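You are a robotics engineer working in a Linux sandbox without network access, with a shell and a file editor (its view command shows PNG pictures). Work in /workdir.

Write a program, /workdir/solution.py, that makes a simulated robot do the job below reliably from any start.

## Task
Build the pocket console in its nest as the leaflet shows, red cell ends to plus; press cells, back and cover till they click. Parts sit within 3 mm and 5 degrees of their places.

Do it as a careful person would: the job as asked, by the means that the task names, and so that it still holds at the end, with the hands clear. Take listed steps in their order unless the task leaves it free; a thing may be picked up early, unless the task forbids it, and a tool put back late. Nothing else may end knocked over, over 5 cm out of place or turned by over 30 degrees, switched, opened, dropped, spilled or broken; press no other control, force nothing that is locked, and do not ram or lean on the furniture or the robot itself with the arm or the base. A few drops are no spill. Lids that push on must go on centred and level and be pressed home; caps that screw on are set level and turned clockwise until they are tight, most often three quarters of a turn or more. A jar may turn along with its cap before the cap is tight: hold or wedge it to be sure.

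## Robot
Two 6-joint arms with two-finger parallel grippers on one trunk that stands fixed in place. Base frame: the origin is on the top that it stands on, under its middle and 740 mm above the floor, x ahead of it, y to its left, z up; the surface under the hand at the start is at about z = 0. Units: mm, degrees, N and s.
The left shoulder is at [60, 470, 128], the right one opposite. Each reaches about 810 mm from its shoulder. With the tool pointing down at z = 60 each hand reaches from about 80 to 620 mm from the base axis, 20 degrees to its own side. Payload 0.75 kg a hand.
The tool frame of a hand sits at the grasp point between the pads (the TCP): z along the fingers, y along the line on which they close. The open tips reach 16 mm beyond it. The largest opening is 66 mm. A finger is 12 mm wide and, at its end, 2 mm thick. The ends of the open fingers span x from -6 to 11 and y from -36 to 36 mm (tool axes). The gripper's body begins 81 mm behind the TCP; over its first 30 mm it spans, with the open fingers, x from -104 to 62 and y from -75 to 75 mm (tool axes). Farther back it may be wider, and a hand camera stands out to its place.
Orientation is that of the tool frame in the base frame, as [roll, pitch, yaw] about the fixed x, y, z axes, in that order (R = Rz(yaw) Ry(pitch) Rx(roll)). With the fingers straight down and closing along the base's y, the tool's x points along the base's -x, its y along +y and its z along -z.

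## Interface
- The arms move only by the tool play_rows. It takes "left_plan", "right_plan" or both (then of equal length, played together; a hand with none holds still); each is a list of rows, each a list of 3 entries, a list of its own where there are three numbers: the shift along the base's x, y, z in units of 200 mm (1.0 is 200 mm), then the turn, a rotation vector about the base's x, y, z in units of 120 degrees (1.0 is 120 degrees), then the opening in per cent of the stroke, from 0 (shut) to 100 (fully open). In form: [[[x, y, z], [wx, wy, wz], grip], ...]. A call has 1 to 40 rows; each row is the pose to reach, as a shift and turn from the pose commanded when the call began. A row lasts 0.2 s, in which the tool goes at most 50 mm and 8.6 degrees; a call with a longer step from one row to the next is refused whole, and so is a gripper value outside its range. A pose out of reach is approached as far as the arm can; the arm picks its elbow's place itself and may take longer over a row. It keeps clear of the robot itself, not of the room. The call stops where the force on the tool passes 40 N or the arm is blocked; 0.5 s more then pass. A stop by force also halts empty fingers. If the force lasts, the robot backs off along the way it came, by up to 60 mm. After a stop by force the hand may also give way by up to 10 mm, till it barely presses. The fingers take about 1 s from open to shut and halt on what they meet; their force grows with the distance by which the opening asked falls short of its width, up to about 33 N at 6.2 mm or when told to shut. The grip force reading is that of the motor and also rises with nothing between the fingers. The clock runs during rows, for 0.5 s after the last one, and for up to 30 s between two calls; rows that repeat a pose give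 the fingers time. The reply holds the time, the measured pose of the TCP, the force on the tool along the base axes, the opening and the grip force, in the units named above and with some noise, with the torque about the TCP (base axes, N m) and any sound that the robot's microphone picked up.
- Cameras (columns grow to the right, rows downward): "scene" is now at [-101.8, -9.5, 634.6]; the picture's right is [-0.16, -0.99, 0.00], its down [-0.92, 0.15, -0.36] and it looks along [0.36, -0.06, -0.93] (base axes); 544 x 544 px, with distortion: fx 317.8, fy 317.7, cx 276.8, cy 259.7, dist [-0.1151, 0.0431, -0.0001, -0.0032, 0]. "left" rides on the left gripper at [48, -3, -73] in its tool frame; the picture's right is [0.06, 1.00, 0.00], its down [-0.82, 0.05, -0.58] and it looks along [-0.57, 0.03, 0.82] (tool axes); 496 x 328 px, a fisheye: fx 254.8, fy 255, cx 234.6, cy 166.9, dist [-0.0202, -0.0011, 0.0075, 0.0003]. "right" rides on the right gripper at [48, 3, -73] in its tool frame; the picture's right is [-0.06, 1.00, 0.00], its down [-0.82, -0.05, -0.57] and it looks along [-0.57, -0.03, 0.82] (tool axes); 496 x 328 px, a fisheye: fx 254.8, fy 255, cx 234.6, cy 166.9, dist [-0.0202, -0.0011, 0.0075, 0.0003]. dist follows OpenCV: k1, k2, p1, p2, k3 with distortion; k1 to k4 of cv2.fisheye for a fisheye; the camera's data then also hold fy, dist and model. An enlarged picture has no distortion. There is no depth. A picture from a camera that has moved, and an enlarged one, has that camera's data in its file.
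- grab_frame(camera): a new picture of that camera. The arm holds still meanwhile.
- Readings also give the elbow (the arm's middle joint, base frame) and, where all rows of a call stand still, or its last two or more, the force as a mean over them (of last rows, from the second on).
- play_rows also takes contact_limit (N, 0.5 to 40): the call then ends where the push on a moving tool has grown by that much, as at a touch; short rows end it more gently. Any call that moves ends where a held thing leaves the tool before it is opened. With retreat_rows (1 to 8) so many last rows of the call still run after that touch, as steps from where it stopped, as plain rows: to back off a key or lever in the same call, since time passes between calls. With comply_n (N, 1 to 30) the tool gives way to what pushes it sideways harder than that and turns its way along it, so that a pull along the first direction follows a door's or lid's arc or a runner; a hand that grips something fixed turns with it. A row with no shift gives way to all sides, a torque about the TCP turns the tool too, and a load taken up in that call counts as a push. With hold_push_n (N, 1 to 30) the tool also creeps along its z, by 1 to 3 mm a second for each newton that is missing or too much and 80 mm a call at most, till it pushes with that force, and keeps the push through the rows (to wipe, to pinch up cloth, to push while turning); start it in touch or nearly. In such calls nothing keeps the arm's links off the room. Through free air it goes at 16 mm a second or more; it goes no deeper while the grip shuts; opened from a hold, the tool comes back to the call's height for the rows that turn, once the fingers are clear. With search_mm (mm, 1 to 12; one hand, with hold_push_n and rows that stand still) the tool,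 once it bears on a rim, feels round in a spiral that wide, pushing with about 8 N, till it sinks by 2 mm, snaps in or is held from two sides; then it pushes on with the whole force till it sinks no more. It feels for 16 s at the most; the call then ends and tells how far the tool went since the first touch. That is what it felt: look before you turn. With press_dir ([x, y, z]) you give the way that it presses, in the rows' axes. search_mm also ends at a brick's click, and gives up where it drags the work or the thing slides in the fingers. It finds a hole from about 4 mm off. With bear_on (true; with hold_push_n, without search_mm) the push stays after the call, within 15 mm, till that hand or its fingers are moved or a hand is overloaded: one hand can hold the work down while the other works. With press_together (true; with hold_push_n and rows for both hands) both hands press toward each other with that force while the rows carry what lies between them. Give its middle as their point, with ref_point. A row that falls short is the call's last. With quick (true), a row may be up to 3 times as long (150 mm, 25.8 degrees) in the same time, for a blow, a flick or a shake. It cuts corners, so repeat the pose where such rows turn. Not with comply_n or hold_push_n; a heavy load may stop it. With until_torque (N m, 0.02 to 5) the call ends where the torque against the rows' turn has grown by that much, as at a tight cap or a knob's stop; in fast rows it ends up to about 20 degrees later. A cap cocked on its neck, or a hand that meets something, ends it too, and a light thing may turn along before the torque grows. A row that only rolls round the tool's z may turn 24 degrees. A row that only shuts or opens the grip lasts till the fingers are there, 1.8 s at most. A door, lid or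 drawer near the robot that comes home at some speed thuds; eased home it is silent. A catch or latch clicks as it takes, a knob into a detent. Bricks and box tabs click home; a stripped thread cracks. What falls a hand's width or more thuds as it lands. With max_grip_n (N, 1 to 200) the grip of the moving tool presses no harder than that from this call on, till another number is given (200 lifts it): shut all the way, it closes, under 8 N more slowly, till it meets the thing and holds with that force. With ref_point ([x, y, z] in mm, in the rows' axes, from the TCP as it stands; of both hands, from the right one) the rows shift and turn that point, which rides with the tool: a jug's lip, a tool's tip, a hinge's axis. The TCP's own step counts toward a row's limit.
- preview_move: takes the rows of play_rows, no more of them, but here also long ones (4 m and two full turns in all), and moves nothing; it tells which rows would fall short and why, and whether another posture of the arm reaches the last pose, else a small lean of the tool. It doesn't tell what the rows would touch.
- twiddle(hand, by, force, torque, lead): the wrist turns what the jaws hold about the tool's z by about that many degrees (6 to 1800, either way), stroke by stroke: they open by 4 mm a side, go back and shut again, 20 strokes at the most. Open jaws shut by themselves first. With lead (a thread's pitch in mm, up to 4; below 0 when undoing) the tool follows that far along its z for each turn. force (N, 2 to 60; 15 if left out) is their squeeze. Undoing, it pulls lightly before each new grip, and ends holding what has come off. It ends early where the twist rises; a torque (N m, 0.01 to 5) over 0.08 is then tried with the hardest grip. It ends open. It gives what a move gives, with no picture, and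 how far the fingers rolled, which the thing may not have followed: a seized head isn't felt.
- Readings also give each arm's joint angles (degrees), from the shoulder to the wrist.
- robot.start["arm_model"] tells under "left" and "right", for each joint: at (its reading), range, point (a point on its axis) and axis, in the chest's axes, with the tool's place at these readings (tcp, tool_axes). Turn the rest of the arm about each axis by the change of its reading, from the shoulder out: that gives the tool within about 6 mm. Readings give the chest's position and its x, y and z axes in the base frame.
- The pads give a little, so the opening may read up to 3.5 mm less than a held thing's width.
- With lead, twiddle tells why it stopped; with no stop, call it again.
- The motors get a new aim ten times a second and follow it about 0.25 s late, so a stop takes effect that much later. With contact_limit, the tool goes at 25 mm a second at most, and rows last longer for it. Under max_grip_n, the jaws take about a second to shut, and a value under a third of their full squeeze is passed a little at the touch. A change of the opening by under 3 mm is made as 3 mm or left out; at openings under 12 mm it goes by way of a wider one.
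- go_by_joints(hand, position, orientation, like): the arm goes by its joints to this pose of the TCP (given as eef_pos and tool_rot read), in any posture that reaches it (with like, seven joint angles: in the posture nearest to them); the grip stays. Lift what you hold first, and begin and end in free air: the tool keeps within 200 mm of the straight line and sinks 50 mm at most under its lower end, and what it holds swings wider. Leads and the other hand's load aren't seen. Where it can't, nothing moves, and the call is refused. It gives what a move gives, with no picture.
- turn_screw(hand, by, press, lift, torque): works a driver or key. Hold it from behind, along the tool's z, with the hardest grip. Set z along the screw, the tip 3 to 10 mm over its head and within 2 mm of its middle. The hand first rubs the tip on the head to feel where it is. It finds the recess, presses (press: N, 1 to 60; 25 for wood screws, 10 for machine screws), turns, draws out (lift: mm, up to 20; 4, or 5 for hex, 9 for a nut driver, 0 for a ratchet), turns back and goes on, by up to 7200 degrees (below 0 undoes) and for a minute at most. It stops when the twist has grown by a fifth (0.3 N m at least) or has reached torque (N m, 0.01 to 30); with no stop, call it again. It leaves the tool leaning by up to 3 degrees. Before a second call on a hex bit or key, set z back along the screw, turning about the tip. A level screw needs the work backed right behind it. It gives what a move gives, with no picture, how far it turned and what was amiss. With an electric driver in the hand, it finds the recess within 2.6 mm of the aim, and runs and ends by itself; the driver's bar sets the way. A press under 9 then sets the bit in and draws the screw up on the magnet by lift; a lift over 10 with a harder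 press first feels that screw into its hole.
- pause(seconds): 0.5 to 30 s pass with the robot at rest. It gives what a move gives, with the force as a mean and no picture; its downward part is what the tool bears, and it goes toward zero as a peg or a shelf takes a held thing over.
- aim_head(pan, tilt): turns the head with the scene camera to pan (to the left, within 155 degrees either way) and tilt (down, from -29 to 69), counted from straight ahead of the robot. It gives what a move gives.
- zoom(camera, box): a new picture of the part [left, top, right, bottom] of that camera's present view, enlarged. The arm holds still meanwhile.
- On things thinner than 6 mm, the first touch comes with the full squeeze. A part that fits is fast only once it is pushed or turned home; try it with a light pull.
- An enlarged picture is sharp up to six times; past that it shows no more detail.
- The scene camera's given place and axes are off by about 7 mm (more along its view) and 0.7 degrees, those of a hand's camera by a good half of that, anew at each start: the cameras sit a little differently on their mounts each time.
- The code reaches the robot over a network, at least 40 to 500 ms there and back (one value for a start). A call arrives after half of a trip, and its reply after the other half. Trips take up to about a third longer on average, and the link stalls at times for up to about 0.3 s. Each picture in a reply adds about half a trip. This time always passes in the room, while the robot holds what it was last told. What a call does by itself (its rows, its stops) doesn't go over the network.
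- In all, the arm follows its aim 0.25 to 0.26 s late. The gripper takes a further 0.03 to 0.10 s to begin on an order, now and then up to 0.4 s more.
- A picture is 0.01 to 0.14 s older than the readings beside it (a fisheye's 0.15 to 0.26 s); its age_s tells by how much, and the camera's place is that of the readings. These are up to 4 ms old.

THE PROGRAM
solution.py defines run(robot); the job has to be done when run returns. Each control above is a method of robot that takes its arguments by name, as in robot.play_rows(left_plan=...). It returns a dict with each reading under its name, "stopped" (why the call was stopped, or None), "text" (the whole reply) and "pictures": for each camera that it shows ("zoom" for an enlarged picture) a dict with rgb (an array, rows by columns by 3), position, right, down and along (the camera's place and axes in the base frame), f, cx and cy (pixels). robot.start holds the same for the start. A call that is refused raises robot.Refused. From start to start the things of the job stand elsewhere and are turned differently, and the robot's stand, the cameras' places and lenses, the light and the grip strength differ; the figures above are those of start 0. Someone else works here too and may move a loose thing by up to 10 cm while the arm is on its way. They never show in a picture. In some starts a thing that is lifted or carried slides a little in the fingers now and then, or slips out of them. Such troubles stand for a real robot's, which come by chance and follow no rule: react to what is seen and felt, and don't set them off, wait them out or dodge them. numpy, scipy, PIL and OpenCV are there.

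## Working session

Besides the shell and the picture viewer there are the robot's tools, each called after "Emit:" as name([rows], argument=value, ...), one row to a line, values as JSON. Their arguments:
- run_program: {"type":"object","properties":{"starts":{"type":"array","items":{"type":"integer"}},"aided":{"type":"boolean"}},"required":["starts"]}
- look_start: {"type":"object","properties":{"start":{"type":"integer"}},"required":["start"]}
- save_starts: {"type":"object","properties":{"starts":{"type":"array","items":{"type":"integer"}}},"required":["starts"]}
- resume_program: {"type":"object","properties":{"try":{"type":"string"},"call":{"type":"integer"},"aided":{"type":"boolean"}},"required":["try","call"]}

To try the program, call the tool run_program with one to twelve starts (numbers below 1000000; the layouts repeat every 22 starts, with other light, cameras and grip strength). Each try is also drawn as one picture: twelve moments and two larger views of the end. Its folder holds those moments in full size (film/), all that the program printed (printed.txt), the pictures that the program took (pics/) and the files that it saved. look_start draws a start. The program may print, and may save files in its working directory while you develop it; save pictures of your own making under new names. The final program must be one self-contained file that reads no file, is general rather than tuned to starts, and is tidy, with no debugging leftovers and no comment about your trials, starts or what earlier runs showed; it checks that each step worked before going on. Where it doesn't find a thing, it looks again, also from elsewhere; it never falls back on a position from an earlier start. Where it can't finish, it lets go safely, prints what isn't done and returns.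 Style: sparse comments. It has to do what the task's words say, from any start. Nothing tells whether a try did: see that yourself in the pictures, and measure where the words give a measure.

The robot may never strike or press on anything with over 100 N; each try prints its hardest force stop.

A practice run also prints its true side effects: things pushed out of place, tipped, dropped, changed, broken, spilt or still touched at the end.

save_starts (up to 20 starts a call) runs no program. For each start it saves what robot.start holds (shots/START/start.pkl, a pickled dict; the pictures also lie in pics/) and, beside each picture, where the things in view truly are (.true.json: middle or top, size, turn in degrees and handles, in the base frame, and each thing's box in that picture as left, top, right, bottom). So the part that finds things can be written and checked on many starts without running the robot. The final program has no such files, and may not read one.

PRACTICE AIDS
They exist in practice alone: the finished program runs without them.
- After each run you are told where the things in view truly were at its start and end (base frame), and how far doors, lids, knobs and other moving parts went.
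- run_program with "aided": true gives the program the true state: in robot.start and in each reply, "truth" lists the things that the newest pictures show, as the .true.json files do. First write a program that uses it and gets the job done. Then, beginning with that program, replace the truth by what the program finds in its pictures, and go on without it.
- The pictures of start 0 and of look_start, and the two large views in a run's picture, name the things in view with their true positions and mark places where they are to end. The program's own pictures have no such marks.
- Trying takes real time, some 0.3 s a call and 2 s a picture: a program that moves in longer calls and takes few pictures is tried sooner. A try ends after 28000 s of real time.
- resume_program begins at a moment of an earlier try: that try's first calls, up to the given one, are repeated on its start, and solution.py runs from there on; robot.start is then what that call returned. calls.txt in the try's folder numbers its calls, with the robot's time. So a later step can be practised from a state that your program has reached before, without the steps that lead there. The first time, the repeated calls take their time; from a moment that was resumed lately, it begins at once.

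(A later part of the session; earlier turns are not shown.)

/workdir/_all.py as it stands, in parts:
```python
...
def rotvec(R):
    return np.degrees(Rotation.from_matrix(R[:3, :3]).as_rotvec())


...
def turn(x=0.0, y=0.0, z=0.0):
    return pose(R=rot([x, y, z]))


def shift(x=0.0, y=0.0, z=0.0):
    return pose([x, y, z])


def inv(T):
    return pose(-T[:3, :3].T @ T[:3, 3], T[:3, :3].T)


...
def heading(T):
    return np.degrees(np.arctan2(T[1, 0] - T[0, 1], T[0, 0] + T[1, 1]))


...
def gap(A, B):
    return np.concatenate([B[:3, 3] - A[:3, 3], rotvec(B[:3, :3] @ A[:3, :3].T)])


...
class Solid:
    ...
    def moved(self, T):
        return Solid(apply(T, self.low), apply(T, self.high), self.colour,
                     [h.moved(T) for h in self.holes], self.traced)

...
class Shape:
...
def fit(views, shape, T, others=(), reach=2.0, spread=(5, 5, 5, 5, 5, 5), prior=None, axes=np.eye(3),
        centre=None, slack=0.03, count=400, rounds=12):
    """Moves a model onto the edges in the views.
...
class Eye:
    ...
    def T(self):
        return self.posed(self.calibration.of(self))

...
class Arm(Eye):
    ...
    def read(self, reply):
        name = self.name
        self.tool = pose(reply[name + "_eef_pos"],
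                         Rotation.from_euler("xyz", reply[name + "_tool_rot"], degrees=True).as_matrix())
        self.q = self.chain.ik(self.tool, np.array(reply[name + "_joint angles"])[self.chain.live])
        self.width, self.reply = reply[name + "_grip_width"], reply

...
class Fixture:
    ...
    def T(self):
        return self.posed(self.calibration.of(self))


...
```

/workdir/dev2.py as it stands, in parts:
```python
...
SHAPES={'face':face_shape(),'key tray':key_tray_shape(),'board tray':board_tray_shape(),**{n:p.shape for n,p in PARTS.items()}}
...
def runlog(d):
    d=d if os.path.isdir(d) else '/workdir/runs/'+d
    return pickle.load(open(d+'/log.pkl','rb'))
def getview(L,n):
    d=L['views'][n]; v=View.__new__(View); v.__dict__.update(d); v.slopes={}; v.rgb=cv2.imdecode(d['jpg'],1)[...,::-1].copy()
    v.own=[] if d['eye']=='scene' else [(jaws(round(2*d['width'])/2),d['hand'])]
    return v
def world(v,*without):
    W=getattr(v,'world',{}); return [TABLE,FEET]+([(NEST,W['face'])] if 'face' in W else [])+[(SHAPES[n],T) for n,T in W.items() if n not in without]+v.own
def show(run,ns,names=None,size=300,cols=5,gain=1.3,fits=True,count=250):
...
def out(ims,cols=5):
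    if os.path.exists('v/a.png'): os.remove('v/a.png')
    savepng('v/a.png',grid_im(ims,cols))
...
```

```bash
cd /workdir && sed -n 130,311p src/d_shape.py; cat src/e_pose.py; cat dev2.py
```

```text
        f1, f2 = np.sum(n1 * toward, 1) > 0, np.sum(n2 * toward, 1) > 0
        sharp = np.sum(n1 * n2, 1) < 0.85
        usable = np.where(sharp, f1 | f2 | shape.hollow, (f1 != f2) & ~shape.hollow)
        reach = np.linalg.norm(np.cross(b - a, unit(toward)), axis=1) / np.linalg.norm(toward, axis=1)
        ends = np.cumsum(reach * view.f[0] * usable)
        at = np.arange(1.0, ends[-1], max(2.5, ends[-1] / 12000))
        edge = np.searchsorted(ends, at)
        part = (ends[edge] - at) / (ends - np.r_[0, ends[:-1]])[edge]
        points = a[edge] + (b - a)[edge] * part[:, None]
        local = apply(inv(view.T) @ T, points)
        keep = np.flatnonzero(view.inside(view.pixel(local), 4) & (local[:, 2] > 15))
        self.spacing = max(2.5, ends[-1] / 12000) * max(1.0, len(keep) / 2 / count)
        if len(keep) > 2 * count:
            keep = keep[np.linspace(0, len(keep) - 1, 2 * count).astype(int)]
        self.edge, self.part, self.points = edge[keep], part[keep], points[keep]
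        self.tangents = unit(b - a)[self.edge]
        self.step = self.hue = np.zeros((len(keep), 3))
        self.weight = self.loose = np.ones(len(keep))
        if not len(keep):
            return
        px, normal = self.place(T)
        world = apply(T, self.points)
        rays = np.vstack([unit(world - eye), view.rays(px + 1.2 * normal), view.rays(px - 1.2 * normal)])
        distance, colour, owner = cast([(shape, T), *others], eye, rays)
        distance, colour, owner = distance.reshape(3, -1), colour.reshape(3, -1, 3), owner.reshape(3, -1)
        own = np.linalg.norm(world - eye, axis=1)
        step = colour[1] - colour[2]
        size = np.linalg.norm(step, axis=1)
        drop = np.abs(np.minimum(distance[1], 1e4) - np.minimum(distance[2], 1e4)) > 1.5 + 6 * own / view.f[0]
        touches = (np.abs(distance[1:] - own) < 0.6 + 5 * own / view.f[0]) & (owner[1:] == 0)
        covered = ((distance[1:] < own - 1.0) & (owner[1:] > 0)).any(0)
        plain = size < 12
        self.step = np.nan_to_num(unit(step)) * ~plain[:, None]
        shade = colour[1:].mean(2, keepdims=True)
        hue = np.subtract(*colour[1:] / shade)
        tinted = np.linalg.norm(hue, axis=1) > 0.08
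        mean = unit(np.add(*colour[1:] / shade))
        self.hue = np.nan_to_num(unit(hue - mean * np.sum(hue * mean, 1, keepdims=True))) * tinted[:, None]
        shaded = ~tinted & (np.abs(np.log(shade[0] / shade[1])[:, 0]) < 0.55)
        self.loose = np.where(self.step.any(1), 0.4 * shaded, 0.7)
        self.weight = np.where(plain, 0.4, np.where(shaded, 0.55, np.clip(np.nan_to_num(size, nan=70) / 70, 0.6, 1.0)))
        self.select((distance[0] > own - 0.35) & touches.any(0) & ~covered & (~plain | drop))

    def select(self, keep):
        for name in ("edge", "part", "points", "tangents", "step", "hue", "loose", "weight"):
            setattr(self, name, getattr(self, name)[keep])

    def place(self, T):
        M = inv(self.view.T) @ T
        px = self.view.pixel(apply(M, self.points))
        along = unit(self.view.pixel(apply(M, self.points + 0.1 * self.tangents)) - px)
        return px, np.c_[-along[:, 1], along[:, 0]]

    def response(self, px, normal, offsets, blur=0.0):
        """The strength of the expected edge at offsets (points, n, 2) from each point."""
        at = (px[:, None] + offsets).astype(np.float32)
        gx, gy = (cv2.remap(g, at, None, cv2.INTER_LINEAR) for g in self.view.gradients(blur))
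        g = gx * normal[:, None, :1] + gy * normal[:, None, 1:]
        size = np.linalg.norm(g, axis=2)
        aligned = size / (np.sqrt(np.sum(gx ** 2 + gy ** 2, 2)) + 0.3)
        signed = np.maximum(np.einsum("pnc,pc->pn", g, self.step), 0) ** 2 / (size + 1e-6)
        tinted = 1.5 * np.einsum("pnc,pc->pn", g, self.hue)
        return np.max([signed, tinted, self.loose[:, None] * size], 0) * aligned ** 2

    def evidence(self, T, offsets, blur, fineness):
        """How much the picture speaks for the model when that is moved by each of the offsets."""
        r = self.response(*self.place(T), offsets[None], blur)
        return self.weight @ (r / (r + 5.0) - 0.3) * self.spacing / fineness

    def match(self, T, reach):
        """Finds the edge across each point, within reach pixels."""
        px, normal = self.place(T)
        s = np.arange(-np.ceil(reach) - 1, np.ceil(reach) + 1.5)
        r = self.response(px, normal, s[None, :, None] * normal[:, None])
        peak = (r[:, 1:-1] >= r[:, :-2]) & (r[:, 1:-1] > r[:, 2:])
        k = 1 + np.argmax(peak * np.sqrt(r[:, 1:-1]) * np.exp(-0.7 * (s[1:-1] / reach) ** 2), 1)
        i = np.arange(len(k))
        before, here, after = r[i, k - 1], r[i, k], r[i, k + 1]
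        off = s[k] + np.clip(0.5 * (after - before) / np.maximum(2 * here - before - after, 1e-6), -0.5, 0.5)
        self.normal, self.found = normal, px + off[:, None] * normal
        self.strength = np.clip((here - 0.8) / 2.0, 0, 1) * peak[i, k - 1]
        return off

    def misses(self, T):
        return np.sum((self.view.project(apply(T, self.points)) - self.found) * self.normal, 1)

    def slopes(self, T):
        px = self.view.project(apply(T, self.points) + 0.01 * np.eye(4, 3)[:, None])
        return np.sum((px[:3] - px[3]) * self.normal, 2).T / 0.01


def trace_in(view, shape, T, others, count):
    """A trace that is drawn more densely if little of the model shows."""
    trace = Trace(view, shape, T, others, count)
    return trace if len(trace.points) > count / 3 else Trace(view, shape, T, others, 4 * count)


def scale(view, point):
    """Pixels per millimetre at a point."""
    return view.f[0] / np.linalg.norm(point - view.T[:3, 3])


class Fit:
    """A pose with the share of the model's edges that agree, and the covariance about its centre."""

    def __init__(self, T, score=0.0, count=0, doubt=None, centre=None, evidence=-np.inf):
        self.T, self.score, self.count, self.doubt, self.centre, self.evidence = T, score, count, doubt, centre, evidence


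def fit(views, shape, T, others=(), reach=2.0, spread=(5, 5, 5, 5, 5, 5), prior=None, axes=np.eye(3),
        centre=None, slack=0.03, count=400, rounds=12):
    """Moves a model onto the edges in the views.

    spread is how far (mm and degrees, along axes) it may be from prior, slack how far each view may be off.
    others are the bodies round it, or a function that gives them for a view.
    """
    prior = T if prior is None else prior
    middle = shape.middle if centre is None else np.asarray(centre, float)
    around = others if callable(others) else lambda view: others
    to_middle, frame = shift(*middle), block_diag(axes, axes)
    stiffness = [frame @ np.diag(1.0 / np.square(spread)) @ frame.T]
    for view in views:
        sight = apply(T, middle) - view.T[:3, 3]
        stiffness.append(np.linalg.inv(slack ** 2 * np.eye(3) + np.outer(sight, sight) * (0.06 / shape.size) ** 2))
    stiffness, offsets = block_diag(*stiffness), np.zeros((len(views), 3))
    traces, traced_at = {}, None
    for number in range(rounds):
        moved = np.inf if traced_at is None else np.abs(gap(traced_at, T) * np.repeat([1, shape.size / 57], 3)).max()
        if moved > 0.8 or (number == 6 and moved > 0.2):
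            traces = {k: trace_in(v, shape, shift(*offsets[k]) @ T, around(v), count) for k, v in enumerate(views)}
            traces, traced_at = {k: t for k, t in traces.items() if len(t.points) > 5}, T
        if not traces:
            return Fit(T)
        rows = []
        for k, trace in traces.items():
            seen = shift(*offsets[k]) @ T
            span = max(reach * scale(trace.view, apply(T, trace.points.mean(0))), 2.5)
            trace.match(seen, span)
            J = np.zeros((len(trace.points), len(stiffness)))
            J[:, 6 + 3 * k:9 + 3 * k] = J[:, :3] = trace.slopes(seen)
            J[:, 3:6] = np.radians(np.cross((trace.points - middle) @ T[:3, :3].T, J[:, :3]))
            weight = trace.weight * trace.strength * min(1.0, 150 / len(J)) / max(1.0, span / 5) ** 2
            rows.append((J, trace.misses(seen), weight, np.full(len(J), span)))
        J, miss, weight, span = (np.concatenate(column) for column in zip(*rows))
        off, d = np.r_[gap(prior @ to_middle, T @ to_middle), offsets.ravel()], np.zeros(len(stiffness))
        for soft in (1.0, 0.5, 0.3, 0.3):
            w = weight / (1 + ((miss + J @ d) / (soft * span)) ** 2) ** 2
            H = stiffness + J.T @ (J * w[:, None])
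            d = -np.linalg.solve(H, stiffness @ off + J.T @ (w * miss))
        T, offsets = nudge(T @ to_middle, d[:6]) @ inv(to_middle), offsets + d[6:].reshape(-1, 3)
        if span.max() <= 2.5 and np.abs(d).max() < 0.03:
            break
        reach *= 0.6
    agree = total = evidence = 0.0
    for k, trace in traces.items():
        fineness = scale(trace.view, apply(T, middle))
        near = max(1.2, 0.18 * fineness)
        close = np.abs(trace.match(shift(*offsets[k]) @ T, near + 1.3)) < near
        agree += trace.weight @ (trace.strength * close)
        total += trace.weight.sum()
        evidence += trace.weight @ (trace.strength * close - 0.45) * trace.spacing / fineness
    return Fit(T, agree / total, total, np.linalg.inv(H)[:6, :6], apply(T, middle), evidence)


def slide(view, shape, T, others=(), reach=15.0, turns=(0,), count=200, steps=14):
    """Tries a model at shifts across the view, and turned about the upright; gives the best pose and its evidence."""
    trace, best = Trace(view, shape, T, others, count), (T, -np.inf)
    if len(trace.points) < 6:
        return T, 0.0
    middle = apply(T, trace.points.mean(0))
    fineness = scale(view, middle)
    grid = np.linspace(-1, 1, 2 * int(np.clip(reach * fineness / 2, 2, steps)) + 1) * reach * fineness
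    offsets = np.array(list(product(grid, grid)))
    for angle in turns:
        turned = shift(*middle) @ turn(z=angle) @ shift(*-middle) @ T
        evidence = trace.evidence(turned, offsets, round(grid[1] - grid[0]) * 0.45, fineness)
        k = np.argmax(evidence)
        if evidence[k] > best[1]:
            at = view.project(middle)
            eye, swing = view.T[:3, 3], between(*view.rays([at, at + offsets[k]]))
            best = shift(*(eye + swing @ (middle - eye) - middle)) @ turned, evidence[k]
    return best


# ---------------------------------------------------------------- how a loose part lies

def attitudes(part):
    """Rotations that cover the ways in which a part can come to rest."""
    found, fine = [], part.axis == 2 or part.turns == 4
    for tilt in np.arange(0, 181, 15) if fine else (0, 25, 50, 90, 180) if part.shape.size < 25 else (0, 18, 180):
        ways = 1 + int((20 if fine else 13) * abs(np.sin(np.radians(tilt))) + 1e-6)
        pitch = 15 if ways == 1 else 90 if fine or tilt == 90 else 22.5
        spins = [0] if part.axis == 2 else np.arange(0, 360 / part.turns, pitch)
        found += [turn(z=way) @ turn(y=tilt) @ turn(z=spin)
                  for way in np.arange(ways) * 360 / ways for spin in spins]
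    return found


class Relief:
    """The heights of the known bodies round a point, on which a part must rest."""

    def __init__(self, bodies, point, part):
        eye, self.part = np.r_[point[:2], 5000], part
        self.grid = lattice(np.r_[point[:2], 0], (36 + 1.5 * part.shape.size,) * 2, 1.0)
        self.height = 5000 - cast(bodies, eye, unit(self.grid - eye).reshape(-1, 3))[0].reshape(self.grid.shape[:2])
        self.limits = ndimage.minimum_filter(self.height, 4), ndimage.maximum_filter(self.height, 3)
        self.points = part.points[::1 + len(part.points) // 150] - part.shape.middle

    def bearing(self, R, spots):
        """The least and greatest height of the part's middle over each spot, when it is turned by R."""
        points = apply(R, self.points)
        cells = np.round(spots[..., None, :2] + points[:, :2] - self.grid[0, 0, :2]).astype(int).clip(0, len(self.grid) - 1)
        return [(height[cells[..., 0], cells[..., 1]] - points[:, 2]).max(-1) for height in self.limits]

    def amiss(self, R, spots, heights):
        """How far the part would be sunk in; floating counts less, for it may lie on something unknown."""
        low, high = self.bearing(R, spots)
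        return np.maximum(low - 0.4 - heights, 0) + 0.3 * np.clip(heights - high - 0.7, 0, 6)

    def places(self, point):
        """Places round a point where the part's middle can lie, and how likely each one is."""
        size = self.part.shape.size
        spots, heights = lattice(np.r_[point[:2], 0], (30 + size / 2,) * 2, 2.0)[:, :, None], np.arange(3, 60, 2.0)
        turns = [np.eye(4)] + [turn(z=way) @ turn(y=tilt) for way in range(0, 360, 60) for tilt in (350 / size, 700 / size)]
        amiss = np.min([self.amiss(R, spots, heights) for R in turns], 0)
        away = np.linalg.norm((spots - point)[..., :2], axis=-1)
        chance = np.exp(-0.5 * (amiss / 1.2) ** 2 - 0.5 * (away / (12 + size / 3)) ** 2) * (amiss < 1.7)
        return (spots + np.outer(heights, [0, 0, 1]))[chance > 0.02], chance[chance > 0.02]


def sweep(views, others, relief, point, turns, reach, pitch):
    """Tries a part turned in many ways at places all round a point; gives the best pose for each turn, best first."""
    shape, steps = relief.part.shape, np.arange(-reach, reach + 0.01, pitch)
    places = point + np.stack(np.meshgrid(steps, steps, steps, indexing="ij"), -1)
    evidence = np.array([-2 * shape.size * relief.amiss(R, places[:, :, :1], places[..., 2]).ravel() for R in turns])
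    places = places.reshape(-1, 3)
    for view, near in zip(views, others):
        fineness = scale(view, point)
        cell = max(1, round(0.8 * pitch * fineness))
        cells, which = np.unique(np.round((view.project(places) - view.project(point)) / cell), axis=0, return_inverse=True)
        for k, R in enumerate(turns):
            T = shift(*point) @ R @ shift(*-shape.middle)
            lift = np.clip(relief.bearing(R, point)[0] - point[2], 0, reach)
            trace = Trace(view, shape, shift(z=lift) @ T, near, 60)
            if len(trace.points) > 5:
                evidence[k] += trace.evidence(T, cell * cells, 0.45 * cell, fineness)[which.ravel()]
    return [shift(*places[evidence[k].argmax()]) @ turns[k] @ shift(*-shape.middle) for k in np.argsort(-evidence.max(1))]


def recognise(views, relief, point, around):
    """Finds a part's pose near a point, from views of several sides."""
    part, others = relief.part, [around(view) for view in views]
    shape, turns = part.shape, attitudes(part)

    def refine(T):
        return fit(views, shape, T, around, 0.13 * shape.size, (3, 3, 3, 12, 12, 12), slack=0.15, count=120)

    def worth(found):
        middle = apply(found.T, shape.middle)
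        return found.evidence + shape.size * (0.5 * found.T[2, 2] - 3 * relief.amiss(pose(R=found.T[:3, :3]), middle, middle[2]))

    for reach, pitch, stride in ((7.0, 1.4, 2), (3.2, 0.8, 1)):
        ranked = sweep(views, others, relief, point, turns[::stride], reach, pitch)
        point = np.median([apply(T, shape.middle) for T in ranked[:3]], 0)
    tried = []
    for T in ranked:
        if len(tried) < 8 and all(np.linalg.norm(gap(other, part.like(T, other))[3:]) > 20 for other in tried):
            tried.append(T)
    best = max(map(refine, tried), key=worth)
    best = max([best] + [refine(shift(*step) @ best.T) for step in 1.5 * np.r_[np.eye(3), -np.eye(3)]], key=worth)
    if part.turns == 4:
        best = max([best] + [refine(best.T @ turn(z=spin)) for spin in range(10, 90, 10)], key=worth)
    return best
import pickle,json,glob,sys,os,time
src=''.join(open(f).read() for f in sorted(glob.glob('/workdir/src/*.py')))
open('/workdir/_all.py','w').write(src)
_d=open('/workdir/dev.py').read()
exec(compile(src,'/workdir/_all.py','exec'))
exec(_d[_d.index('def start(s)'):])
_l=open('/workdir/exp/lib0.py').read(); exec(_l[_l.index('def pack('):_l.index('def jump(')])
np.set_printoptions(precision=2,suppress=True,linewidth=200)
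def truth(s):
    th={}
    for f in sorted(glob.glob(f'/workdir/shots/{s}/pics/*.true.json')):
        for t in json.load(open(f))['things']: th.setdefault((t['name'],tuple(round(c) for c in t.get('centre',[0]))),t)
    return list(th.values())
class Fx: pass
NAMES={'orange key':'round orange keycap','teal key':'round teal keycap','cross key':'cross keycap','speaker':'small speaker'}
PARTS={p.name:p for p in parts_list(Fx(),Fx(),Fx())}
SHAPES={'face':face_shape(),'key tray':key_tray_shape(),'board tray':board_tray_shape(),**{n:p.shape for n,p in PARTS.items()}}
NEST=nest_shape()
def runlog(d):
    d=d if os.path.isdir(d) else '/workdir/runs/'+d
    return pickle.load(open(d+'/log.pkl','rb'))
def getview(L,n):
    d=L['views'][n]; v=View.__new__(View); v.__dict__.update(d); v.slopes={}; v.rgb=cv2.imdecode(d['jpg'],1)[...,::-1].copy()
    v.own=[] if d['eye']=='scene' else [(jaws(round(2*d['width'])/2),d['hand'])]
    return v
def world(v,*without):
    W=getattr(v,'world',{}); return [TABLE,FEET]+([(NEST,W['face'])] if 'face' in W else [])+[(SHAPES[n],T) for n,T in W.items() if n not in without]+v.own
def show(run,ns,names=None,size=300,cols=5,gain=1.3,fits=True,count=250):
    L=runlog(run) if isinstance(run,str) else run; ims=[]
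    for n in ns:
        v=getview(L,n); F=[l for l in L['log'] if l['kind']=='fit' and n in l['views'] and l['name'] in SHAPES]
        k=size/v.size[0]; t=str(n)
        if F and fits:
            f=max(F,key=lambda l:l['score']); im=overlay(v,[(SHAPES[f['name']],f['T'])],world(v,f['name']),k=k,count=count,gain=gain); t+=f" {f['name'][:12]} {f['score']:.2f}"
        else: im=overlay(v,[],k=k,gain=gain)
        ims.append(label(im,t))
    return ims
def out(ims,cols=5):
    if os.path.exists('v/a.png'): os.remove('v/a.png')
    savepng('v/a.png',grid_im(ims,cols))
def trace(run,t0,t1,ref=None):
    L=runlog(run) if isinstance(run,str) else run; R=[l for l in L['log'] if l['kind']=='read' and t0<=l['t']<=t1]
    T0=R[0]['T']; C0=R[0]['cmd']; ref=T0[:3,3] if ref is None else np.array(ref)
    for l in R: print('%.0f'%l['t'],'at',l['T'][:3,3]-ref,'cmd',(l['cmd']@TIP)[:3,3]-(C0@TIP)[:3,3]+T0[:3,3]-ref,'rot',gap(T0,l['T'])[3:].round(1),'f',np.round(l['f']).astype(int),l['w'],l['ff'])
def crop(v,c,r,size=300,gain=1.4):
    c=np.array(c,float); k=size/(2*r); M=np.array([[k,0,size/2-k*c[0]],[0,k,size/2-k*c[1]]]); im=cv2.warpAffine(v.rgb,M,(size,size),flags=cv2.INTER_CUBIC)
    return np.clip(255*(im/255.)**(1/gain),0,255).astype(np.uint8)
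def trace2(run,t0,t1,ref,s=0,arm='right'):
    L=runlog(run) if isinstance(run,str) else run; ch=chain(start(s),arm); R=[l for l in L['log'] if l['kind']=='read' and l['arm']==arm and t0<=l['t']<=t1]; T0=R[0]['T']
    K=np.array([130.,130,227,78,100,20])
    for l in R:
        q=l['q']; T,J=ch.forward(q); J[:3]+=np.radians(np.cross(J[3:].T,T[:3,:3]@TIP[:3,3]).T); r=np.linalg.norm((T[:3,3]-ch.point[1])[:2])
        lag=ch.ik(l['cmd'],q)-q-[0,-.5-.0015*r,-.3,0,.02,0]
        print('%.0f'%l['t'],l['T'][:3,3]-ref,'lag',lag[:5],'rot',gap(T0,l['T'])[3:].round(1),'f',np.round(l['f']).astype(int),l['w'],l['ff'])
def scat(x,y,c,title='',size=350):
    im=np.full((size,size,3),255,np.uint8); x=np.asarray(x,float); y=np.asarray(y,float)
    X=25+(x-x.min())/np.ptp(x)*(size-35); Y=size-25-(y-y.min())/np.ptp(y)*(size-45)
    for a,b,k in zip(X,Y,c): cv2.circle(im,(int(a),int(b)),2,tuple(int(v) for v in k),-1)
    cv2.putText(im,f'{title} x {x.min():.0f}..{x.max():.0f} y {y.min():.0f}..{y.max():.0f}',(3,12),0,.42,(0,0,0)); return im
```

```bash
cd /workdir && cat lg.sh sm.sh; ls runs | tail -14; grep -n "back" runs/021_start5/say.txt | cut -c1-150 | head -20
```

```text
#!/bin/sh
# lg.sh run t0 t1 [pattern to drop]
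awk -v a=$2 -v b=$3 '{t=$1+0; if ($0 ~ /^ {0,3}[0-9]+[+ ]/) cur=t; if (cur>=a && cur<=b) print}' runs/$1/say.txt | grep -v "${4:-zzzz}" | sed 's/np.float64//g; s/  */ /g' | cut -c1-150
#!/bin/sh
# sm.sh run [t0 t1]: short story of a run
./lg.sh $1 ${2:-0} ${3:-99999} | grep "attempt\|choose_grasp\|SITS\|GAVE\|study\|resting\|TEXT\|Error\|CRASH\|  File" | sed 's/choose_grasp/cg/; s/\[[0-9]*\] -> //; s/right //; s/attempt/att/; s/the left arm was stopped: stopped in row//; s/the right arm was stopped: stopped in row//' | cut -c1-${4:-105}
020_start8
020_start9
021_start0
021_start1
021_start10
021_start11
021_start13
021_start15
021_start16
021_start2
021_start5
021_start6
021_start7
021_start9
96: 221+0  #53    choose_grasp left back [0] -> (grip57.8/10 <0.0 0.0 8.0 l180> 66)
103: 221+21 #56   pick left back [16] -> None
118: 283    #65    SITS back 2.73 [ 0.29 -1.02  2.73  0.66  2.67  0.03] [0.83, 0.83]
147: 283+78 #65   press left back [70] -> None
149: 367    #69    SITS back inf [ 1.15 -3.8   1.87  0.88  0.09 -0.23] [0.96, 0.65]
150: 221+147#69  attempt back [116] -> False
152: 375    #73    SITS back inf [ 0.99 -3.39  1.89  0.88  0.06 -0.25] [0.96, 0.65]
153: 375+0  #73    choose_grasp left back [0] -> (grip57.8/10 <0.0 0.0 8.0 l180> 66)
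159: 375+16 #76   pick left back [12] -> None
174: 426    #85    SITS back inf [ 3.08 -0.83  3.09  2.71  4.87 -0.06] [0.65, 0.65]
175: 367+59 #85  attempt back [38] -> False
177: 434    #89    SITS back inf [ 3.85 -1.62  2.66  3.31  6.14 -0.08] [0.56, 0.44]
178: 434+0  #89    choose_grasp left back [0] -> (grip57.8/10 <0.0 0.0 8.0 l180> 66)
185: 434+23 #92   pick left back [18] -> None
200: 524    #101   SITS back 6.66 [ 0.5  -0.58  6.66  0.71  6.01 -0.12] [0.82, 0.81]
201: 426+98 #101 attempt back [75] -> False
203: 531    #105   SITS back 7.26 [ 1.2  -1.54  7.26  1.2   6.12 -0.06] [0.94, 0.43]
204: 531+0  #105   choose_grasp left back [0] -> (grip57.8/10 <0.0 0.0 8.0 l180> 66)
210: 531+17 #108  pick left back [13] -> None
213: 524+27 #110 attempt back [16] -> !! the face is not made out
```

```bash
cd /workdir && sed -n 96,150p runs/021_start5/say.txt | grep -v "push" | sed 's/  */ /g' | cut -c1-150; cat > t.py <<'E'
exec(open('dev2.py').read())
L=runlog('021_start5')
out(show(L,[57,58,59,60,61,62,64,66],size=400),4)
E
python t.py
```

```text
 221+0 #53 choose_grasp left back [0] -> (grip57.8/10 <0.0 0.0 8.0 l180> 66)
 225 #54 obs left board tray 0.89 249 [-0.08 0.53 0.07 -0.09 0.08 -0.05] [ 0.03 -0.44 -0.13]
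 226+0 #55 align <238.1 196.9 12.5 l180> [0] -> None [ 0.65 -1.31 -13.16] [-0.2 -0.1 0.1]
 226+3 #55 creep <238.0 196.9 18.5 l180> [3] -> None [ 0.16 -0.41 -0.25] [0.1 0.2 0.2]
 229+5 #55 guide <238.1 196.9 12.5 l180> [5] -> -0.18 [ 0.26 -0.31 0.18] [0.2 0.2 0.1]
 in hand #56 True [0.96, 0.96] [ 0.07 -0.22 -0.05 0.12 -0.16 -0.22] at [-0.11 -0.23 -0.62] hold z -0.57 w 57.3
 236+4 #56 guide <237.5 197.1 17.2 l180> [4] -> -0.03 [ 0.31 0.42 -0.03] [-0.9 -0.5 -0.3]
 221+21 #56 pick left back [16] -> None
 in hand #57 True [0.96, 0.98] [ 0.05 0.08 -0.01 0.24 0.06 -0.05] at [-0.07 -0.15 -0.63] hold z -0.57 w 57.3
 248 #58 obs left face 0.73 265 [-0. -0.45 1.02 -0.26 1.17 -0.19] [ 0.09 -0.11 -1.09]
 252 #59 obs left face 0.87 130 [ 0.19 -2.4 -0.87 0.75 0.13 -0.12] [-0.06 2.02 -0.14]
 in hand #60 True [0.96, 0.97] [ 0.05 -0.09 -0.01 -0.39 0.08 -0. ] at [-0.02 -0.24 -0.64] hold z -0.57 w 57.3
 255+0 #60 align <175.7 -31.1 39.0 l180> [0] -> None [ 1.09 -0.51 -8.59] [-0.3 -0.1 -0. ]
 255+4 #60 creep <175.7 -31.1 45.0 l180> [4] -> None [ 0.36 -0.46 -0.59] [-0.1 -0.1 -0.1]
 in hand #61 True [0.92, 0.92] [-0.18 0.03 0.06 0.13 -0.29 -0.01] at [-0.2 -0.21 -0.58] hold z -0.57 w 57.3
 259+0 #61 align <175.7 -31.0 39.1 l180> [0] -> None [ 0.35 -0.24 -6.54] [ 0.1 -0.3 -0.1]
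 259+2 #61 creep <175.7 -31.0 44.1 l180> [2] -> None [ 0.24 0.01 -0.65] [ 0.2 -0.3 -0.1]
 261+10 #61 guide <175.7 -31.0 39.1 l180> [10] -> 1.27 [-0.07 1.07 -1.27] [ 1.5 -0. -0.1]
 272+4 #61 creep <175.4 -29.0 44.6 l179> [4] -> None [-0.11 0.83 -0.46] [-0.6 -0.1 -0. ]
 271+7 #61 let_go left face [6] -> None
 241+36 #61 seat left <0.0 0.0 31.8 l0> [25] -> None
 283 #64 obs left face 0.79 70 [ 0.02 2.15 -0.44 -0.26 0.15 0.28] [-0.14 -0.01 0.28]
 283 #65 SITS back 2.73 [ 0.29 -1.02 2.73 0.66 2.67 0.03] [0.83, 0.83]
 286+5 #65 creep <176.1 -32.2 53.1 l177> [5] -> None [-0.19 0.34 -0.25] [-0. -0.1 0. ]
 291+9 #65 guide <176.1 -32.2 47.1 l177> [9] -> 3.40 [-0.98 1.13 -3.4 ] [ 1. 0.4 -0.1]
 EXTRA {} stopped in row 3 (left hand): the force on the tool passed its limit at 42 N (the readings are from after the stop); the commanded pose is n
 311+8 #65 creep <176.4 12.8 53.6 l177> [8] -> None [-0.08 0.29 0.03] [ 2.2 0.8 -0. ]
 319+7 #65 guide <176.4 12.8 47.6 l177> [7] -> 3.49 [-0.89 0.8 -3.49] [ 2.6 1. -0.1]
 EXTRA {} stopped in row 3 (left hand): the force on the tool passed its limit at 40 N (the readings are from after the stop); the commanded pose is n
 339+6 #65 creep <175.9 -77.2 52.6 l177> [6] -> None [-0.05 0.03 0.27] [ 0.7 0.3 -0.1]
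 345+7 #65 guide <175.9 -77.2 46.6 l177> [7] -> 2.67 [-0.56 1.06 -2.67] [ 1.4 0.6 -0.2]
 EXTRA {} stopped in row 2 (left hand): the force on the tool passed its limit at 40 N (the readings are from after the stop); the commanded pose is n
 EXTRA {'heard': 'snap'} None
 TEXT heard: snap
 283+78 #65 press left back [70] -> None
 367 #68 obs left face 0.86 55 [-0.1 0.05 -0.1 -0.37 0.03 0.01] [-0.04 0.02 0.36]
 367 #69 SITS back inf [ 1.15 -3.8 1.87 0.88 0.09 -0.23] [0.96, 0.65]
 221+147#69 attempt back [116] -> False
```

View /workdir/v/a.png

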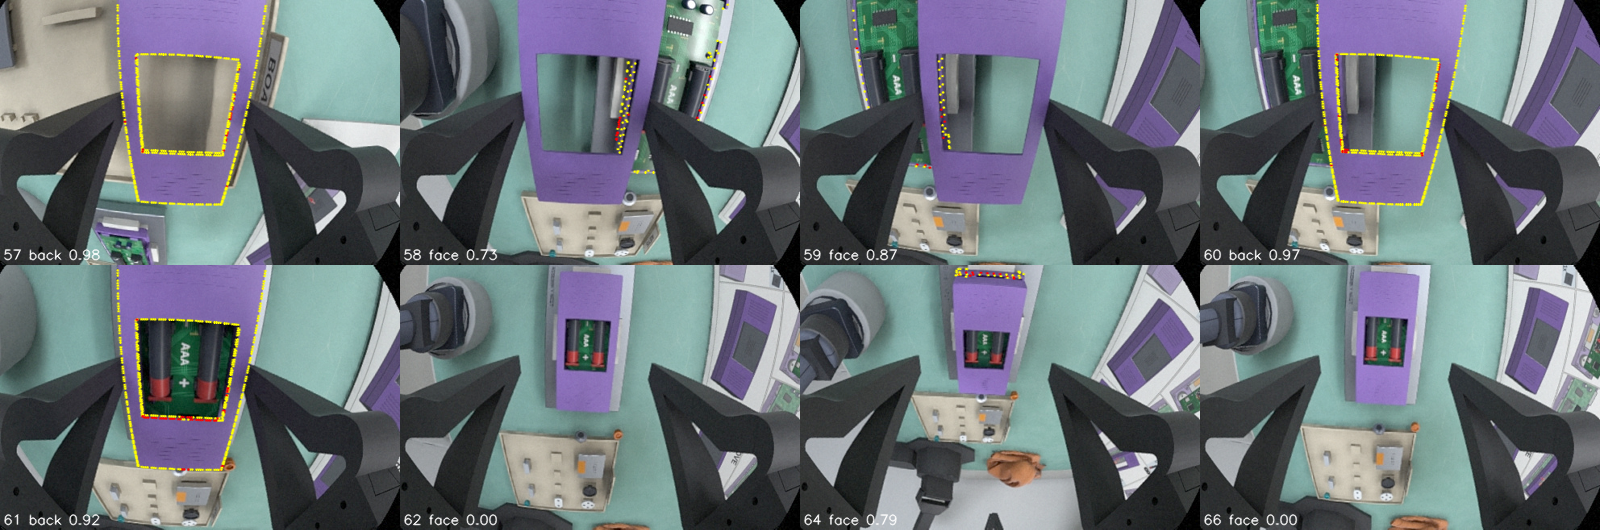

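```bash
cd /workdir && cat > t.py <<'E'
exec(open('dev2.py').read())
for run,ns in (('021_start5',[58,59,61,62,64,66,68]),('021_start7',None),('021_start16',None),('021_start1',None)):
    L=runlog(run)
    if ns is None:
        ns=[n for n,d in L['views'].items() if d['eye']=='left' and 'back' in d.get('world',{}) and np.linalg.norm(d['world']['back'][:2,3]-d['world']['face'][:2,3])<70 and 'dist' in d and d['size'][0]==496][:7]
    print(run)
    ims=[]
    for n in ns:
        v=getview(L,n); W=v.world; F=W['face']
        def flat(T,z): return shift(T[0,3],T[1,3],z)@turn(z=heading(T))
        B=flat(inv(F)@W['board'],32.8)
        sol=list(SHAPES['face'].solids)+[s.moved(B) for s in SHAPES['board'].solids]
        for c in ('far cell','near cell'):
            C=inv(W['board'])@W[c]; sol+=[s.moved(B@shift(C[0,3],C[1,3],7.3)) for s in SHAPES[c].solids]
        M=Shape(sol)
        a=fit([v],SHAPES['face'],F,world(v,'face'),2.0,(2,2,1.5,1,1,1),centre=[0,0,40])
        b=fit([v],M,F,world(v,'face','board','far cell','near cell'),2.0,(2,2,1.5,1,1,1),centre=[0,0,40])
        c=shift(z=40)
        f=lambda a: f'{a.score:.2f} {int(a.count):3d} {gap(F@c,a.T@c)} sd {np.sqrt(np.diag(a.doubt))[:3] if a.doubt is not None else 0}'
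        print(n,(inv(F)@W['back'])[:3,3].round(),f(a),'|',f(b))
E
python t.py
```

```text
021_start5
58 [-55.   0.  49.] 0.73 101 [ 0.18 -0.4   0.99 -0.35  1.09 -0.19] sd [0.19 0.33 0.48] | 0.77 133 [ 0.27 -1.04  0.68  0.23  0.78 -0.05] sd [0.2  0.15 0.4 ]
59 [56.  1. 50.] 0.89 127 [ 0.21 -2.31 -0.84  0.62  0.15 -0.08] sd [0.19 1.05 0.72] | 0.77 122 [ 0.23 -0.49 -0.55  0.58 -0.04 -0.13] sd [0.21 0.16 0.4 ]
61 [-0.  0. 38.] 0.87   8 [ 0.16  2.41 -0.84  0.22 -0.05  0.11] sd [0.61 0.99 1.34] | 0.70 156 [ 0.12  2.14  0.39 -0.01  0.19 -0.03] sd [0.1  0.27 0.4 ]
62 [ 0. -1. 33.] 0.00   0 [0. 0. 0. 0. 0. 0.] sd 0 | 0.66 328 [ 0.31  1.42 -0.13 -0.18 -0.02  0.6 ] sd [0.15 0.4  1.2 ]
64 [ 0. -1. 33.] 0.79  70 [-0.05  2.14 -0.48 -0.24  0.15  0.31] sd [0.48 0.41 1.2 ] | 0.70 327 [-0.32  2.34  0.71 -0.9  -0.13  0.05] sd [0.16 0.42 0.71]
66 [-0. -1. 34.] 0.00   0 [0. 0. 0. 0. 0. 0.] sd 0 | 0.63 320 [ 0.27 -0.64  0.15 -0.09 -0.05  0.33] sd [0.16 0.4  1.26]
68 [-0. -1. 34.] 0.84  55 [-0.11  0.05 -0.09 -0.34  0.03  0.  ] sd [0.51 0.44 1.23] | 0.76 303 [ 0.06  0.14  0.35 -0.51 -0.09  0.1 ] sd [0.15 0.42 0.7 ]
021_start7
021_start16
021_start1
```

```bash
cd /workdir && for p in back cover cell board; do for r in runs/019_* runs/020_* runs/021_*; do grep -h "SITS.*$p\|snap" $r/say.txt | awk -v r=${r#runs/} -v p=$p '/SITS/{ if (n++<4) {sub(/.*SITS /,""); gsub(/  */," "); print r, $0; last=1; next} else last=0} /TEXT/{if(last&&0)print "   snap"}' ; done; done | cut -c1-110 | sed 's/start/s/' | head -120
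```

```text
021_s1 back 1.9 [ 0.61 0.21 1.9 -0.13 0.22 -0.03] [0.94, 0.94]
021_s1 back 0.44 [ 0.31 0.21 0.44 -0.18 0.25 -0.03] [0.97, 0.97]
021_s11 back 2.47 [ 0.57 0.69 2.47 -0.28 0.41 -0.13] [0.9, 0.9]
021_s16 back 0.41 [ 0.63 0.09 0.01 -0.58 0.12 -0.23] [0.96, 0.95]
021_s16 back 0.21 [ 0.29 -0.14 -0.06 0.02 0.3 -0.1 ] [0.97, 0.97]
021_s2 back 1.69 [ 0.2 0.67 1.69 -0.01 -0.38 0.09] [0.96, 0.97]
021_s2 back 1.22 [-0.07 0.55 1.22 0.13 -0.49 0.14] [0.94, 0.93]
021_s5 back 2.73 [ 0.29 -1.02 2.73 0.66 2.67 0.03] [0.83, 0.83]
021_s5 back inf [ 1.15 -3.8 1.87 0.88 0.09 -0.23] [0.96, 0.65]
021_s5 back inf [ 0.99 -3.39 1.89 0.88 0.06 -0.25] [0.96, 0.65]
021_s5 back inf [ 3.08 -0.83 3.09 2.71 4.87 -0.06] [0.65, 0.65]
021_s7 back 1.77 [ 0.54 1.53 1.77 -0.09 -0.3 0.06] [0.95, 0.95]
021_s7 back inf [ 0.08 2.82 0.53 0.04 -0.17 0.31] [0.93, 0.64]
021_s7 back inf [ 0.04 2.84 0.72 0.07 -0.13 0.28] [0.92, 0.93]
021_s7 back inf [ 0.07 3.1 0.71 0.16 -0.14 0.32] [0.9, 0.9]
019_s7 cover False [-0.81 -0.55 3.24 -0.84 0.04 1.6 ] [0.86, 0.77]
019_s7 cover False [-0.9 -0.66 2.98 -1.12 -0.05 1.5 ] [0.86, 0.79]
019_s7 cover False [-2.49 0.59 2.34 -1.48 -0.09 1.12] [0.39, 0.86]
019_s7 cover False [-2.64 0.58 2.38 -1.47 -0. 1.15] [0.87, 0.87]
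021_s1 cover 2.49 [ 0.5 -0.21 2.49 -0.05 0.03 0.01] [0.96, 0.96]
021_s1 cover 1.16 [ 0.41 0.01 1.16 -0.14 0.15 0.01] [0.89, 0.9]
021_s11 cover 2.46 [ 0.55 0.26 2.46 -0.06 0.21 0.02] [0.96, 0.96]
021_s11 cover 1.27 [ 0.37 0.04 1.27 -0.11 -0. -0.21] [0.95, 0.93]
021_s16 cover 2.53 [ 0.43 0.02 2.53 -0.09 0.34 0.04] [0.95, 0.95]
021_s16 cover 1.05 [ 0.4 -0.02 1.05 -0.81 0.16 0.05] [0.92, 0.92]
021_s2 cover 2.59 [ 0.41 -0.14 2.59 0.01 -0.31 -0.19] [0.96, 0.96]
021_s2 cover 0.99 [ 0.35 -0.04 0.99 -0.03 -0.24 -0.03] [0.77, 0.88]
020_s13 far cell 2.06 [-0.65 -1.12 2.06 -5. -0.03 -0.34] [0.71, 0.77]
020_s13 far cell 1.75 [-1.33 -0.29 1.75 -0.95 -0. -0.54] [0.7, 0.76]
020_s13 far cell 1.71 [-1.12 -0.19 1.71 -0.73 -0. -0.5 ] [0.8, 0.78]
020_s13 far cell 1.81 [-1.21 -0.05 1.81 -0.91 -0. -0.64] [0.8, 0.82]
020_s5 far cell 0.89 [ 0.42 -0.26 0.89 -0.86 0. 0.08] [0.94, 0.81]
020_s5 near cell 0.12 [ 0.35 -0.07 -0.34 -0.12 -0. 0.39] [0.93, 0.93]
020_s7 far cell 0.36 [ 0.27 -0.67 0.2 -1.27 -0.02 -0.05] [0.9, 0.89]
020_s7 near cell 0.73 [ 0.69 -1.06 0.32 -2.51 -0.01 0.49] [0.83, 0.73]
021_s1 far cell 1.32 [ 0.45 0.03 1.32 -0.5 -0. 0.32] [0.87, 0.88]
021_s1 near cell 0.08 [ 0.67 -0.46 -0.11 -0.07 -0. 0.22] [0.83, 0.94]
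021_s11 far cell 2.19 [ 0.55 1.75 2.19 -3.66 0.05 -0.4 ] [0.93, 0.93]
021_s11 far cell 3.7 [-0.23 1.93 3.7 -3.26 0.04 -0.46] [0.62, 0.58]
021_s11 far cell 3.45 [-1.24 1.52 3.45 -2.99 0.03 -1.02] [0.58, 0.6]
021_s11 far cell 3.55 [-0.21 1.71 3.55 -2.54 0.03 -0.33] [0.6, 0.77]
021_s16 far cell 0.74 [ 0.15 -0.22 0.74 -0.4 -0. 0.85] [0.92, 0.92]
021_s16 near cell 4.35 [ 0.3 -0.43 4.35 -1.37 0.01 -0.09] [0.78, 0.54]
021_s16 near cell 0.25 [ 0.15 0.27 -0.22 0.69 -0. -0.33] [0.51, 0.89]
021_s2 far cell 0.15 [ 0.43 -0.41 -0.48 -0.34 -0. -0.28] [0.83, 0.84]
021_s2 near cell 0.45 [ 0.77 -0.13 0.45 0.27 0. -0.1 ] [0.87, 0.88]
021_s5 far cell 1.01 [ 0.08 0.36 1.01 0.12 -0. 0.27] [0.93, 0.91]
021_s5 near cell 0.19 [ 0.53 -0.46 -0.28 -0.53 0. 0.24] [0.78, 0.78]
021_s7 far cell 1.57 [ 0.38 0.25 1.57 -1.13 -0.02 -0.03] [0.81, 0.87]
021_s7 near cell 1.18 [ 0.67 0.32 1.18 -1.23 -0.01 -0.08] [0.81, 0.87]
019_s5 board False [ 0.99 -0.66 1.75 0.13 0.19 0.04] [0.9, 0.91]
019_s5 board False [ 1.04 -0.33 1.32 -0.14 -1.07 0.1 ] [0.8, 0.79]
019_s5 board False [-0.26 0.02 1.85 0.72 0.71 -0.67] [0.75, 0.75]
019_s5 board False [-2.78 2.73 4.68 -1.34 -2.54 -0.06] [0.89, 0.49]
020_s13 board 0.94 [ 0.74 -0.01 0.94 0.06 -0.12 -0.02] [0.9, 0.91]
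020_s5 board 1.07 [0.32 0.3 1.07 0.1 0.32 0.29] [0.83, 0.83]
020_s7 board 1.15 [-0.07 0.64 1.15 -0.19 -0. 0.38] [0.85, 0.86]
021_s1 board 1.4 [ 0.51 0.57 1.4 -0.07 0.23 0.53] [0.85, 0.85]
021_s11 board 0.93 [ 1.29 -0.72 0.93 -0.38 0.17 0.33] [0.87, 0.88]
021_s13 board inf [-0.9 0.36 -2.32 -2.04 1.43 -1.32] [0.18, 0.16]
021_s16 board 0.94 [ 0.18 -0.31 0.94 -0.31 0.64 0.02] [0.84, 0.85]
021_s2 board 1.01 [ 1.08 -0.79 1.01 -0.04 -0.03 0.11] [0.88, 0.89]
021_s5 board 1.01 [0.41 0.27 1.01 0.12 0.29 0.24] [0.83, 0.85]
021_s6 board inf [-0.31 -1.07 -0.04 2.07 -0.22 -0.85] [0.17, 0.18]
021_s7 board 0.41 [ 0.75 -0.32 0.41 0.2 0.21 0.21] [0.84, 0.84]
```

```bash
cd /workdir && n=$(grep -n "choose_grasp left far cell" runs/021_start11/say.txt | head -1 | cut -d: -f1); sed -n "$n,+42p" runs/021_start11/say.txt | sed 's/  */ /g' | cut -c1-140
```

```text
2111+0 #410 choose_grasp left far cell [0] -> (grip10/0 <0.0 0.0 -2.0 l180> 18)
2116 #411 obs left board tray 0.99 152 [-0.2 -0.35 -0.07 -0.34 0.15 -0.09] [-0.35 -0.53 -1.02]
2118+0 #412 align <83.2 208.5 12.7 l180> [0] -> None [ 0.76 -0.09 -13.38] [0.2 0. 0.2]
2118+2 #412 creep <83.2 208.4 18.7 l180> [2] -> None [-0.12 -0.53 0.05] [ 0.5 -0. 0.4]
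2121+5 #412 guide <83.2 208.5 12.7 l180> [4] -> -0.33 [ 0.25 -0.06 0.33] [-0. -0.2 0.5]
 in hand #413 True [0.84, 0.82] [ 0.26 0.15 0.01 -0. 0.68 0.17] at [ 0.36 0.15 -2.25] hold z -2.26 w 9.2
2127+4 #413 guide <82.7 208.4 17.5 l180> [3] -> -0.13 [-0.13 0.89 -0.13] [-0.9 0.1 -0.5]
2111+22 #413 pick left far cell [13] -> None
 in hand #414 True [0.99, 0.99] [-0.01 -0.16 0. -0. -0.03 -0.11] at [ 0.34 -0.01 -2.25] hold z -2.26 w 9.2
2140 #415 obs left face 0.87 166 [ 0.42 0.39 -1.12 0.11 -0.36 0.29] [-0.4 -0.75 0.04]
 in hand #417 True [0.96, 0.84] [ 0.01 -0.02 -0.05 0. 0.08 0.09] at [ 0.35 -0.03 -2.3 ] hold z -2.26 w 9.2
2144+0 #417 align <181.7 18.7 38.8 l179> [0] -> None [ 0.47 -0.85 -15.44] [ 0. 0. -0.1]
2144+12 #417 creep <181.7 18.7 50.3 l179> [10] -> None [-0.13 -0.06 -0.07] [-0.2 -0.2 0.1]
2156 #418 obs left face 0.87 209 [-0.59 0.17 0.55 -0.72 -0.21 0.3 ] [ 0.1 -0.66 -0.41]
 in hand #420 True [0.96, 0.95] [ 0.01 0.06 -0.02 0. 0.04 0.17] at [ 0.36 0.04 -2.31] hold z -2.26 w 9.2
2156+0 #420 align <181.6 17.8 38.7 l179> [0] -> None [ -0.63 -0.97 -11.21] [-0.4 -0.1 0.3]
2156+3 #420 creep <181.6 17.8 49.2 l179> [1] -> None [0.21 0.04 0.04] [-0.1 0.1 0.3]
2159+18 #420 guide <181.6 17.8 38.7 l179> [15] -> 0.33 [-0.18 -0.46 -0.33] [ 0.1 -0.2 0.6]
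2178+4 #420 creep <182.7 17.9 44.4 l179> [3] -> None [-0.19 -0.46 0.49] [-0.8 -0.1 -0.1]
2177+7 #420 let_go left board [5] -> None
2134+50 #420 seat left <13.0 0.0 7.3 l0> [33] -> None
2186 #421 obs left face 0.86 139 [-0.35 -0.58 -1. -0.18 -0.52 0.13] [ 0.34 -0.06 0.52]
2190 #423 obs left face 0.89 126 [ 0.85 -1.03 1.01 -0.33 0.32 0.04] [-0.35 0.68 -0.39]
2190 #424 SITS far cell 2.19 [ 0.55 1.75 2.19 -3.66 0.05 -0.4 ] [0.93, 0.93]
2196+4 #424 creep <182.3 20.2 50.7 l176> [3] -> None [ 0.21 -0.06 -0.72] [0.5 0.1 0.1]
2200+8 #424 guide <182.3 20.2 42.7 l176> [7] -> 5.54 [ 0.2 -0.21 -5.54] [0.6 0.2 0.2]
 EXTRA {'heard': 'snap'} None
 TEXT heard: snap
 push [-0.07 0.33 -0.1 0.1 -0. -0. ] z 48.14 f [-2.9 10.9 5.3] 1
2190+21 #424 press left far cell [13] -> None
2213 #425 obs left face 0.88 143 [ 0.08 1.64 -0.25 0. 0.39 0.06] [-0.25 -0.55 -0.11]
2217 #427 obs left face 0.79 131 [ 0.45 0.04 -0.12 0.04 0.19 0.38] [-0.39 -0.36 0.05]
2217 #428 SITS far cell 3.7 [-0.23 1.93 3.7 -3.26 0.04 -0.46] [0.62, 0.58]
2111+106#428 attempt far cell [63] -> False
2220 #429 obs left face 0.92 159 [ 0.09 0.75 -0.2 -0.36 0.59 0.07] [-0.34 -0.8 0.21]
2224 #431 obs left face 0.8 132 [-0.07 -0.51 0.31 -0.35 0.57 -0.07] [-0.15 -0.26 -0.07]
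2224 #432 SITS far cell 3.45 [-1.24 1.52 3.45 -2.99 0.03 -1.02] [0.58, 0.6]
2217+8 #432 attempt far cell [2] -> False
2228 #433 obs left face 0.91 160 [-0.31 0.54 -0.22 -0.17 0.5 -0.05] [ 0.04 -0.57 0.15]
2232 #435 obs left face 0.83 125 [ 0.28 -0.48 -0.1 -0.25 0.51 0.1 ] [-0.17 -0.11 0.24]
2232 #436 SITS far cell 3.55 [-0.21 1.71 3.55 -2.54 0.03 -0.33] [0.6, 0.77]
2224+8 #436 attempt far cell [2] -> False
2236 #437 obs left face 0.9 165 [-0.12 0.18 -0.04 -0.23 0.66 0.03] [-0.09 -0.25 0.27]
```

```bash
cd /workdir && cat > t.py <<'E'
exec(open('dev2.py').read())
L=runlog('021_start11')
for l in L['log']:
    if l['kind']=='fit' and l['name']=='board' and l['t']>1900 and l['t']<2400:
        v=L['views'][l['views'][0]]; T=inv(v['world']['face'])@l['T']; print(l['views'],round(l['t']),round(l['score'],2),int(l['count']),T[:3,3],rotvec(T))
out(show(L,[416,419,420,422,424,426,428,432],size=400,fits=False)[:2]+show(L,[416,419],size=400)+show(L,[422,424,426,428],size=400,fits=False),4)
E
python t.py
```

```text
[400] 2044 0.93 614 [-27.73 231.14  14.75] [-0.23 -0.02 -4.32]
[401] 2057 0.93 571 [-28.04 231.08  15.15] [-0.22  0.25 -4.58]
[401] 2057 0.93 569 [-28.05 230.97  14.85] [-0.35 -0.1  -4.56]
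[402] 2063 0.94 570 [-27.35 231.32  38.57] [ 0.26  0.25 -3.96]
[402] 2063 0.92 567 [-27.35 231.24  38.32] [ 0.15  0.15 -3.96]
[405] 2073 0.93 570 [55.54  0.63 51.38] [ 0.26  0.38 -0.  ]
[405] 2073 0.92 568 [55.55  0.52 51.04] [ 0.09  0.01 -0.02]
[406] 2078 0.94 561 [-0.11  0.8  41.37] [ 0.5   0.52 -0.19]
[406] 2078 0.93 569 [-0.07  0.67 40.99] [ 0.28  0.26 -0.25]
[408, 410] 2111 0.87 1246 [ 1.34 -0.6  33.71] [-0.4   0.2   0.36]
[408, 410] 2111 0.88 1248 [ 1.34 -0.58 33.74] [-0.39  0.17  0.37]
[416] 2140 0.88 300 [ 0.45 -0.61 33.66] [-0.22  0.24  0.07]
[419] 2156 0.86 297 [ 0.62 -1.7  33.51] [-0.31  0.33  0.06]
[450] 2294 0.78 276 [ 0.6  -0.61 33.33] [-0.22  0.35 -0.11]
[453] 2300 0.77 270 [ 0.4  -0.5  33.12] [-0.07  0.28 -0.12]
```

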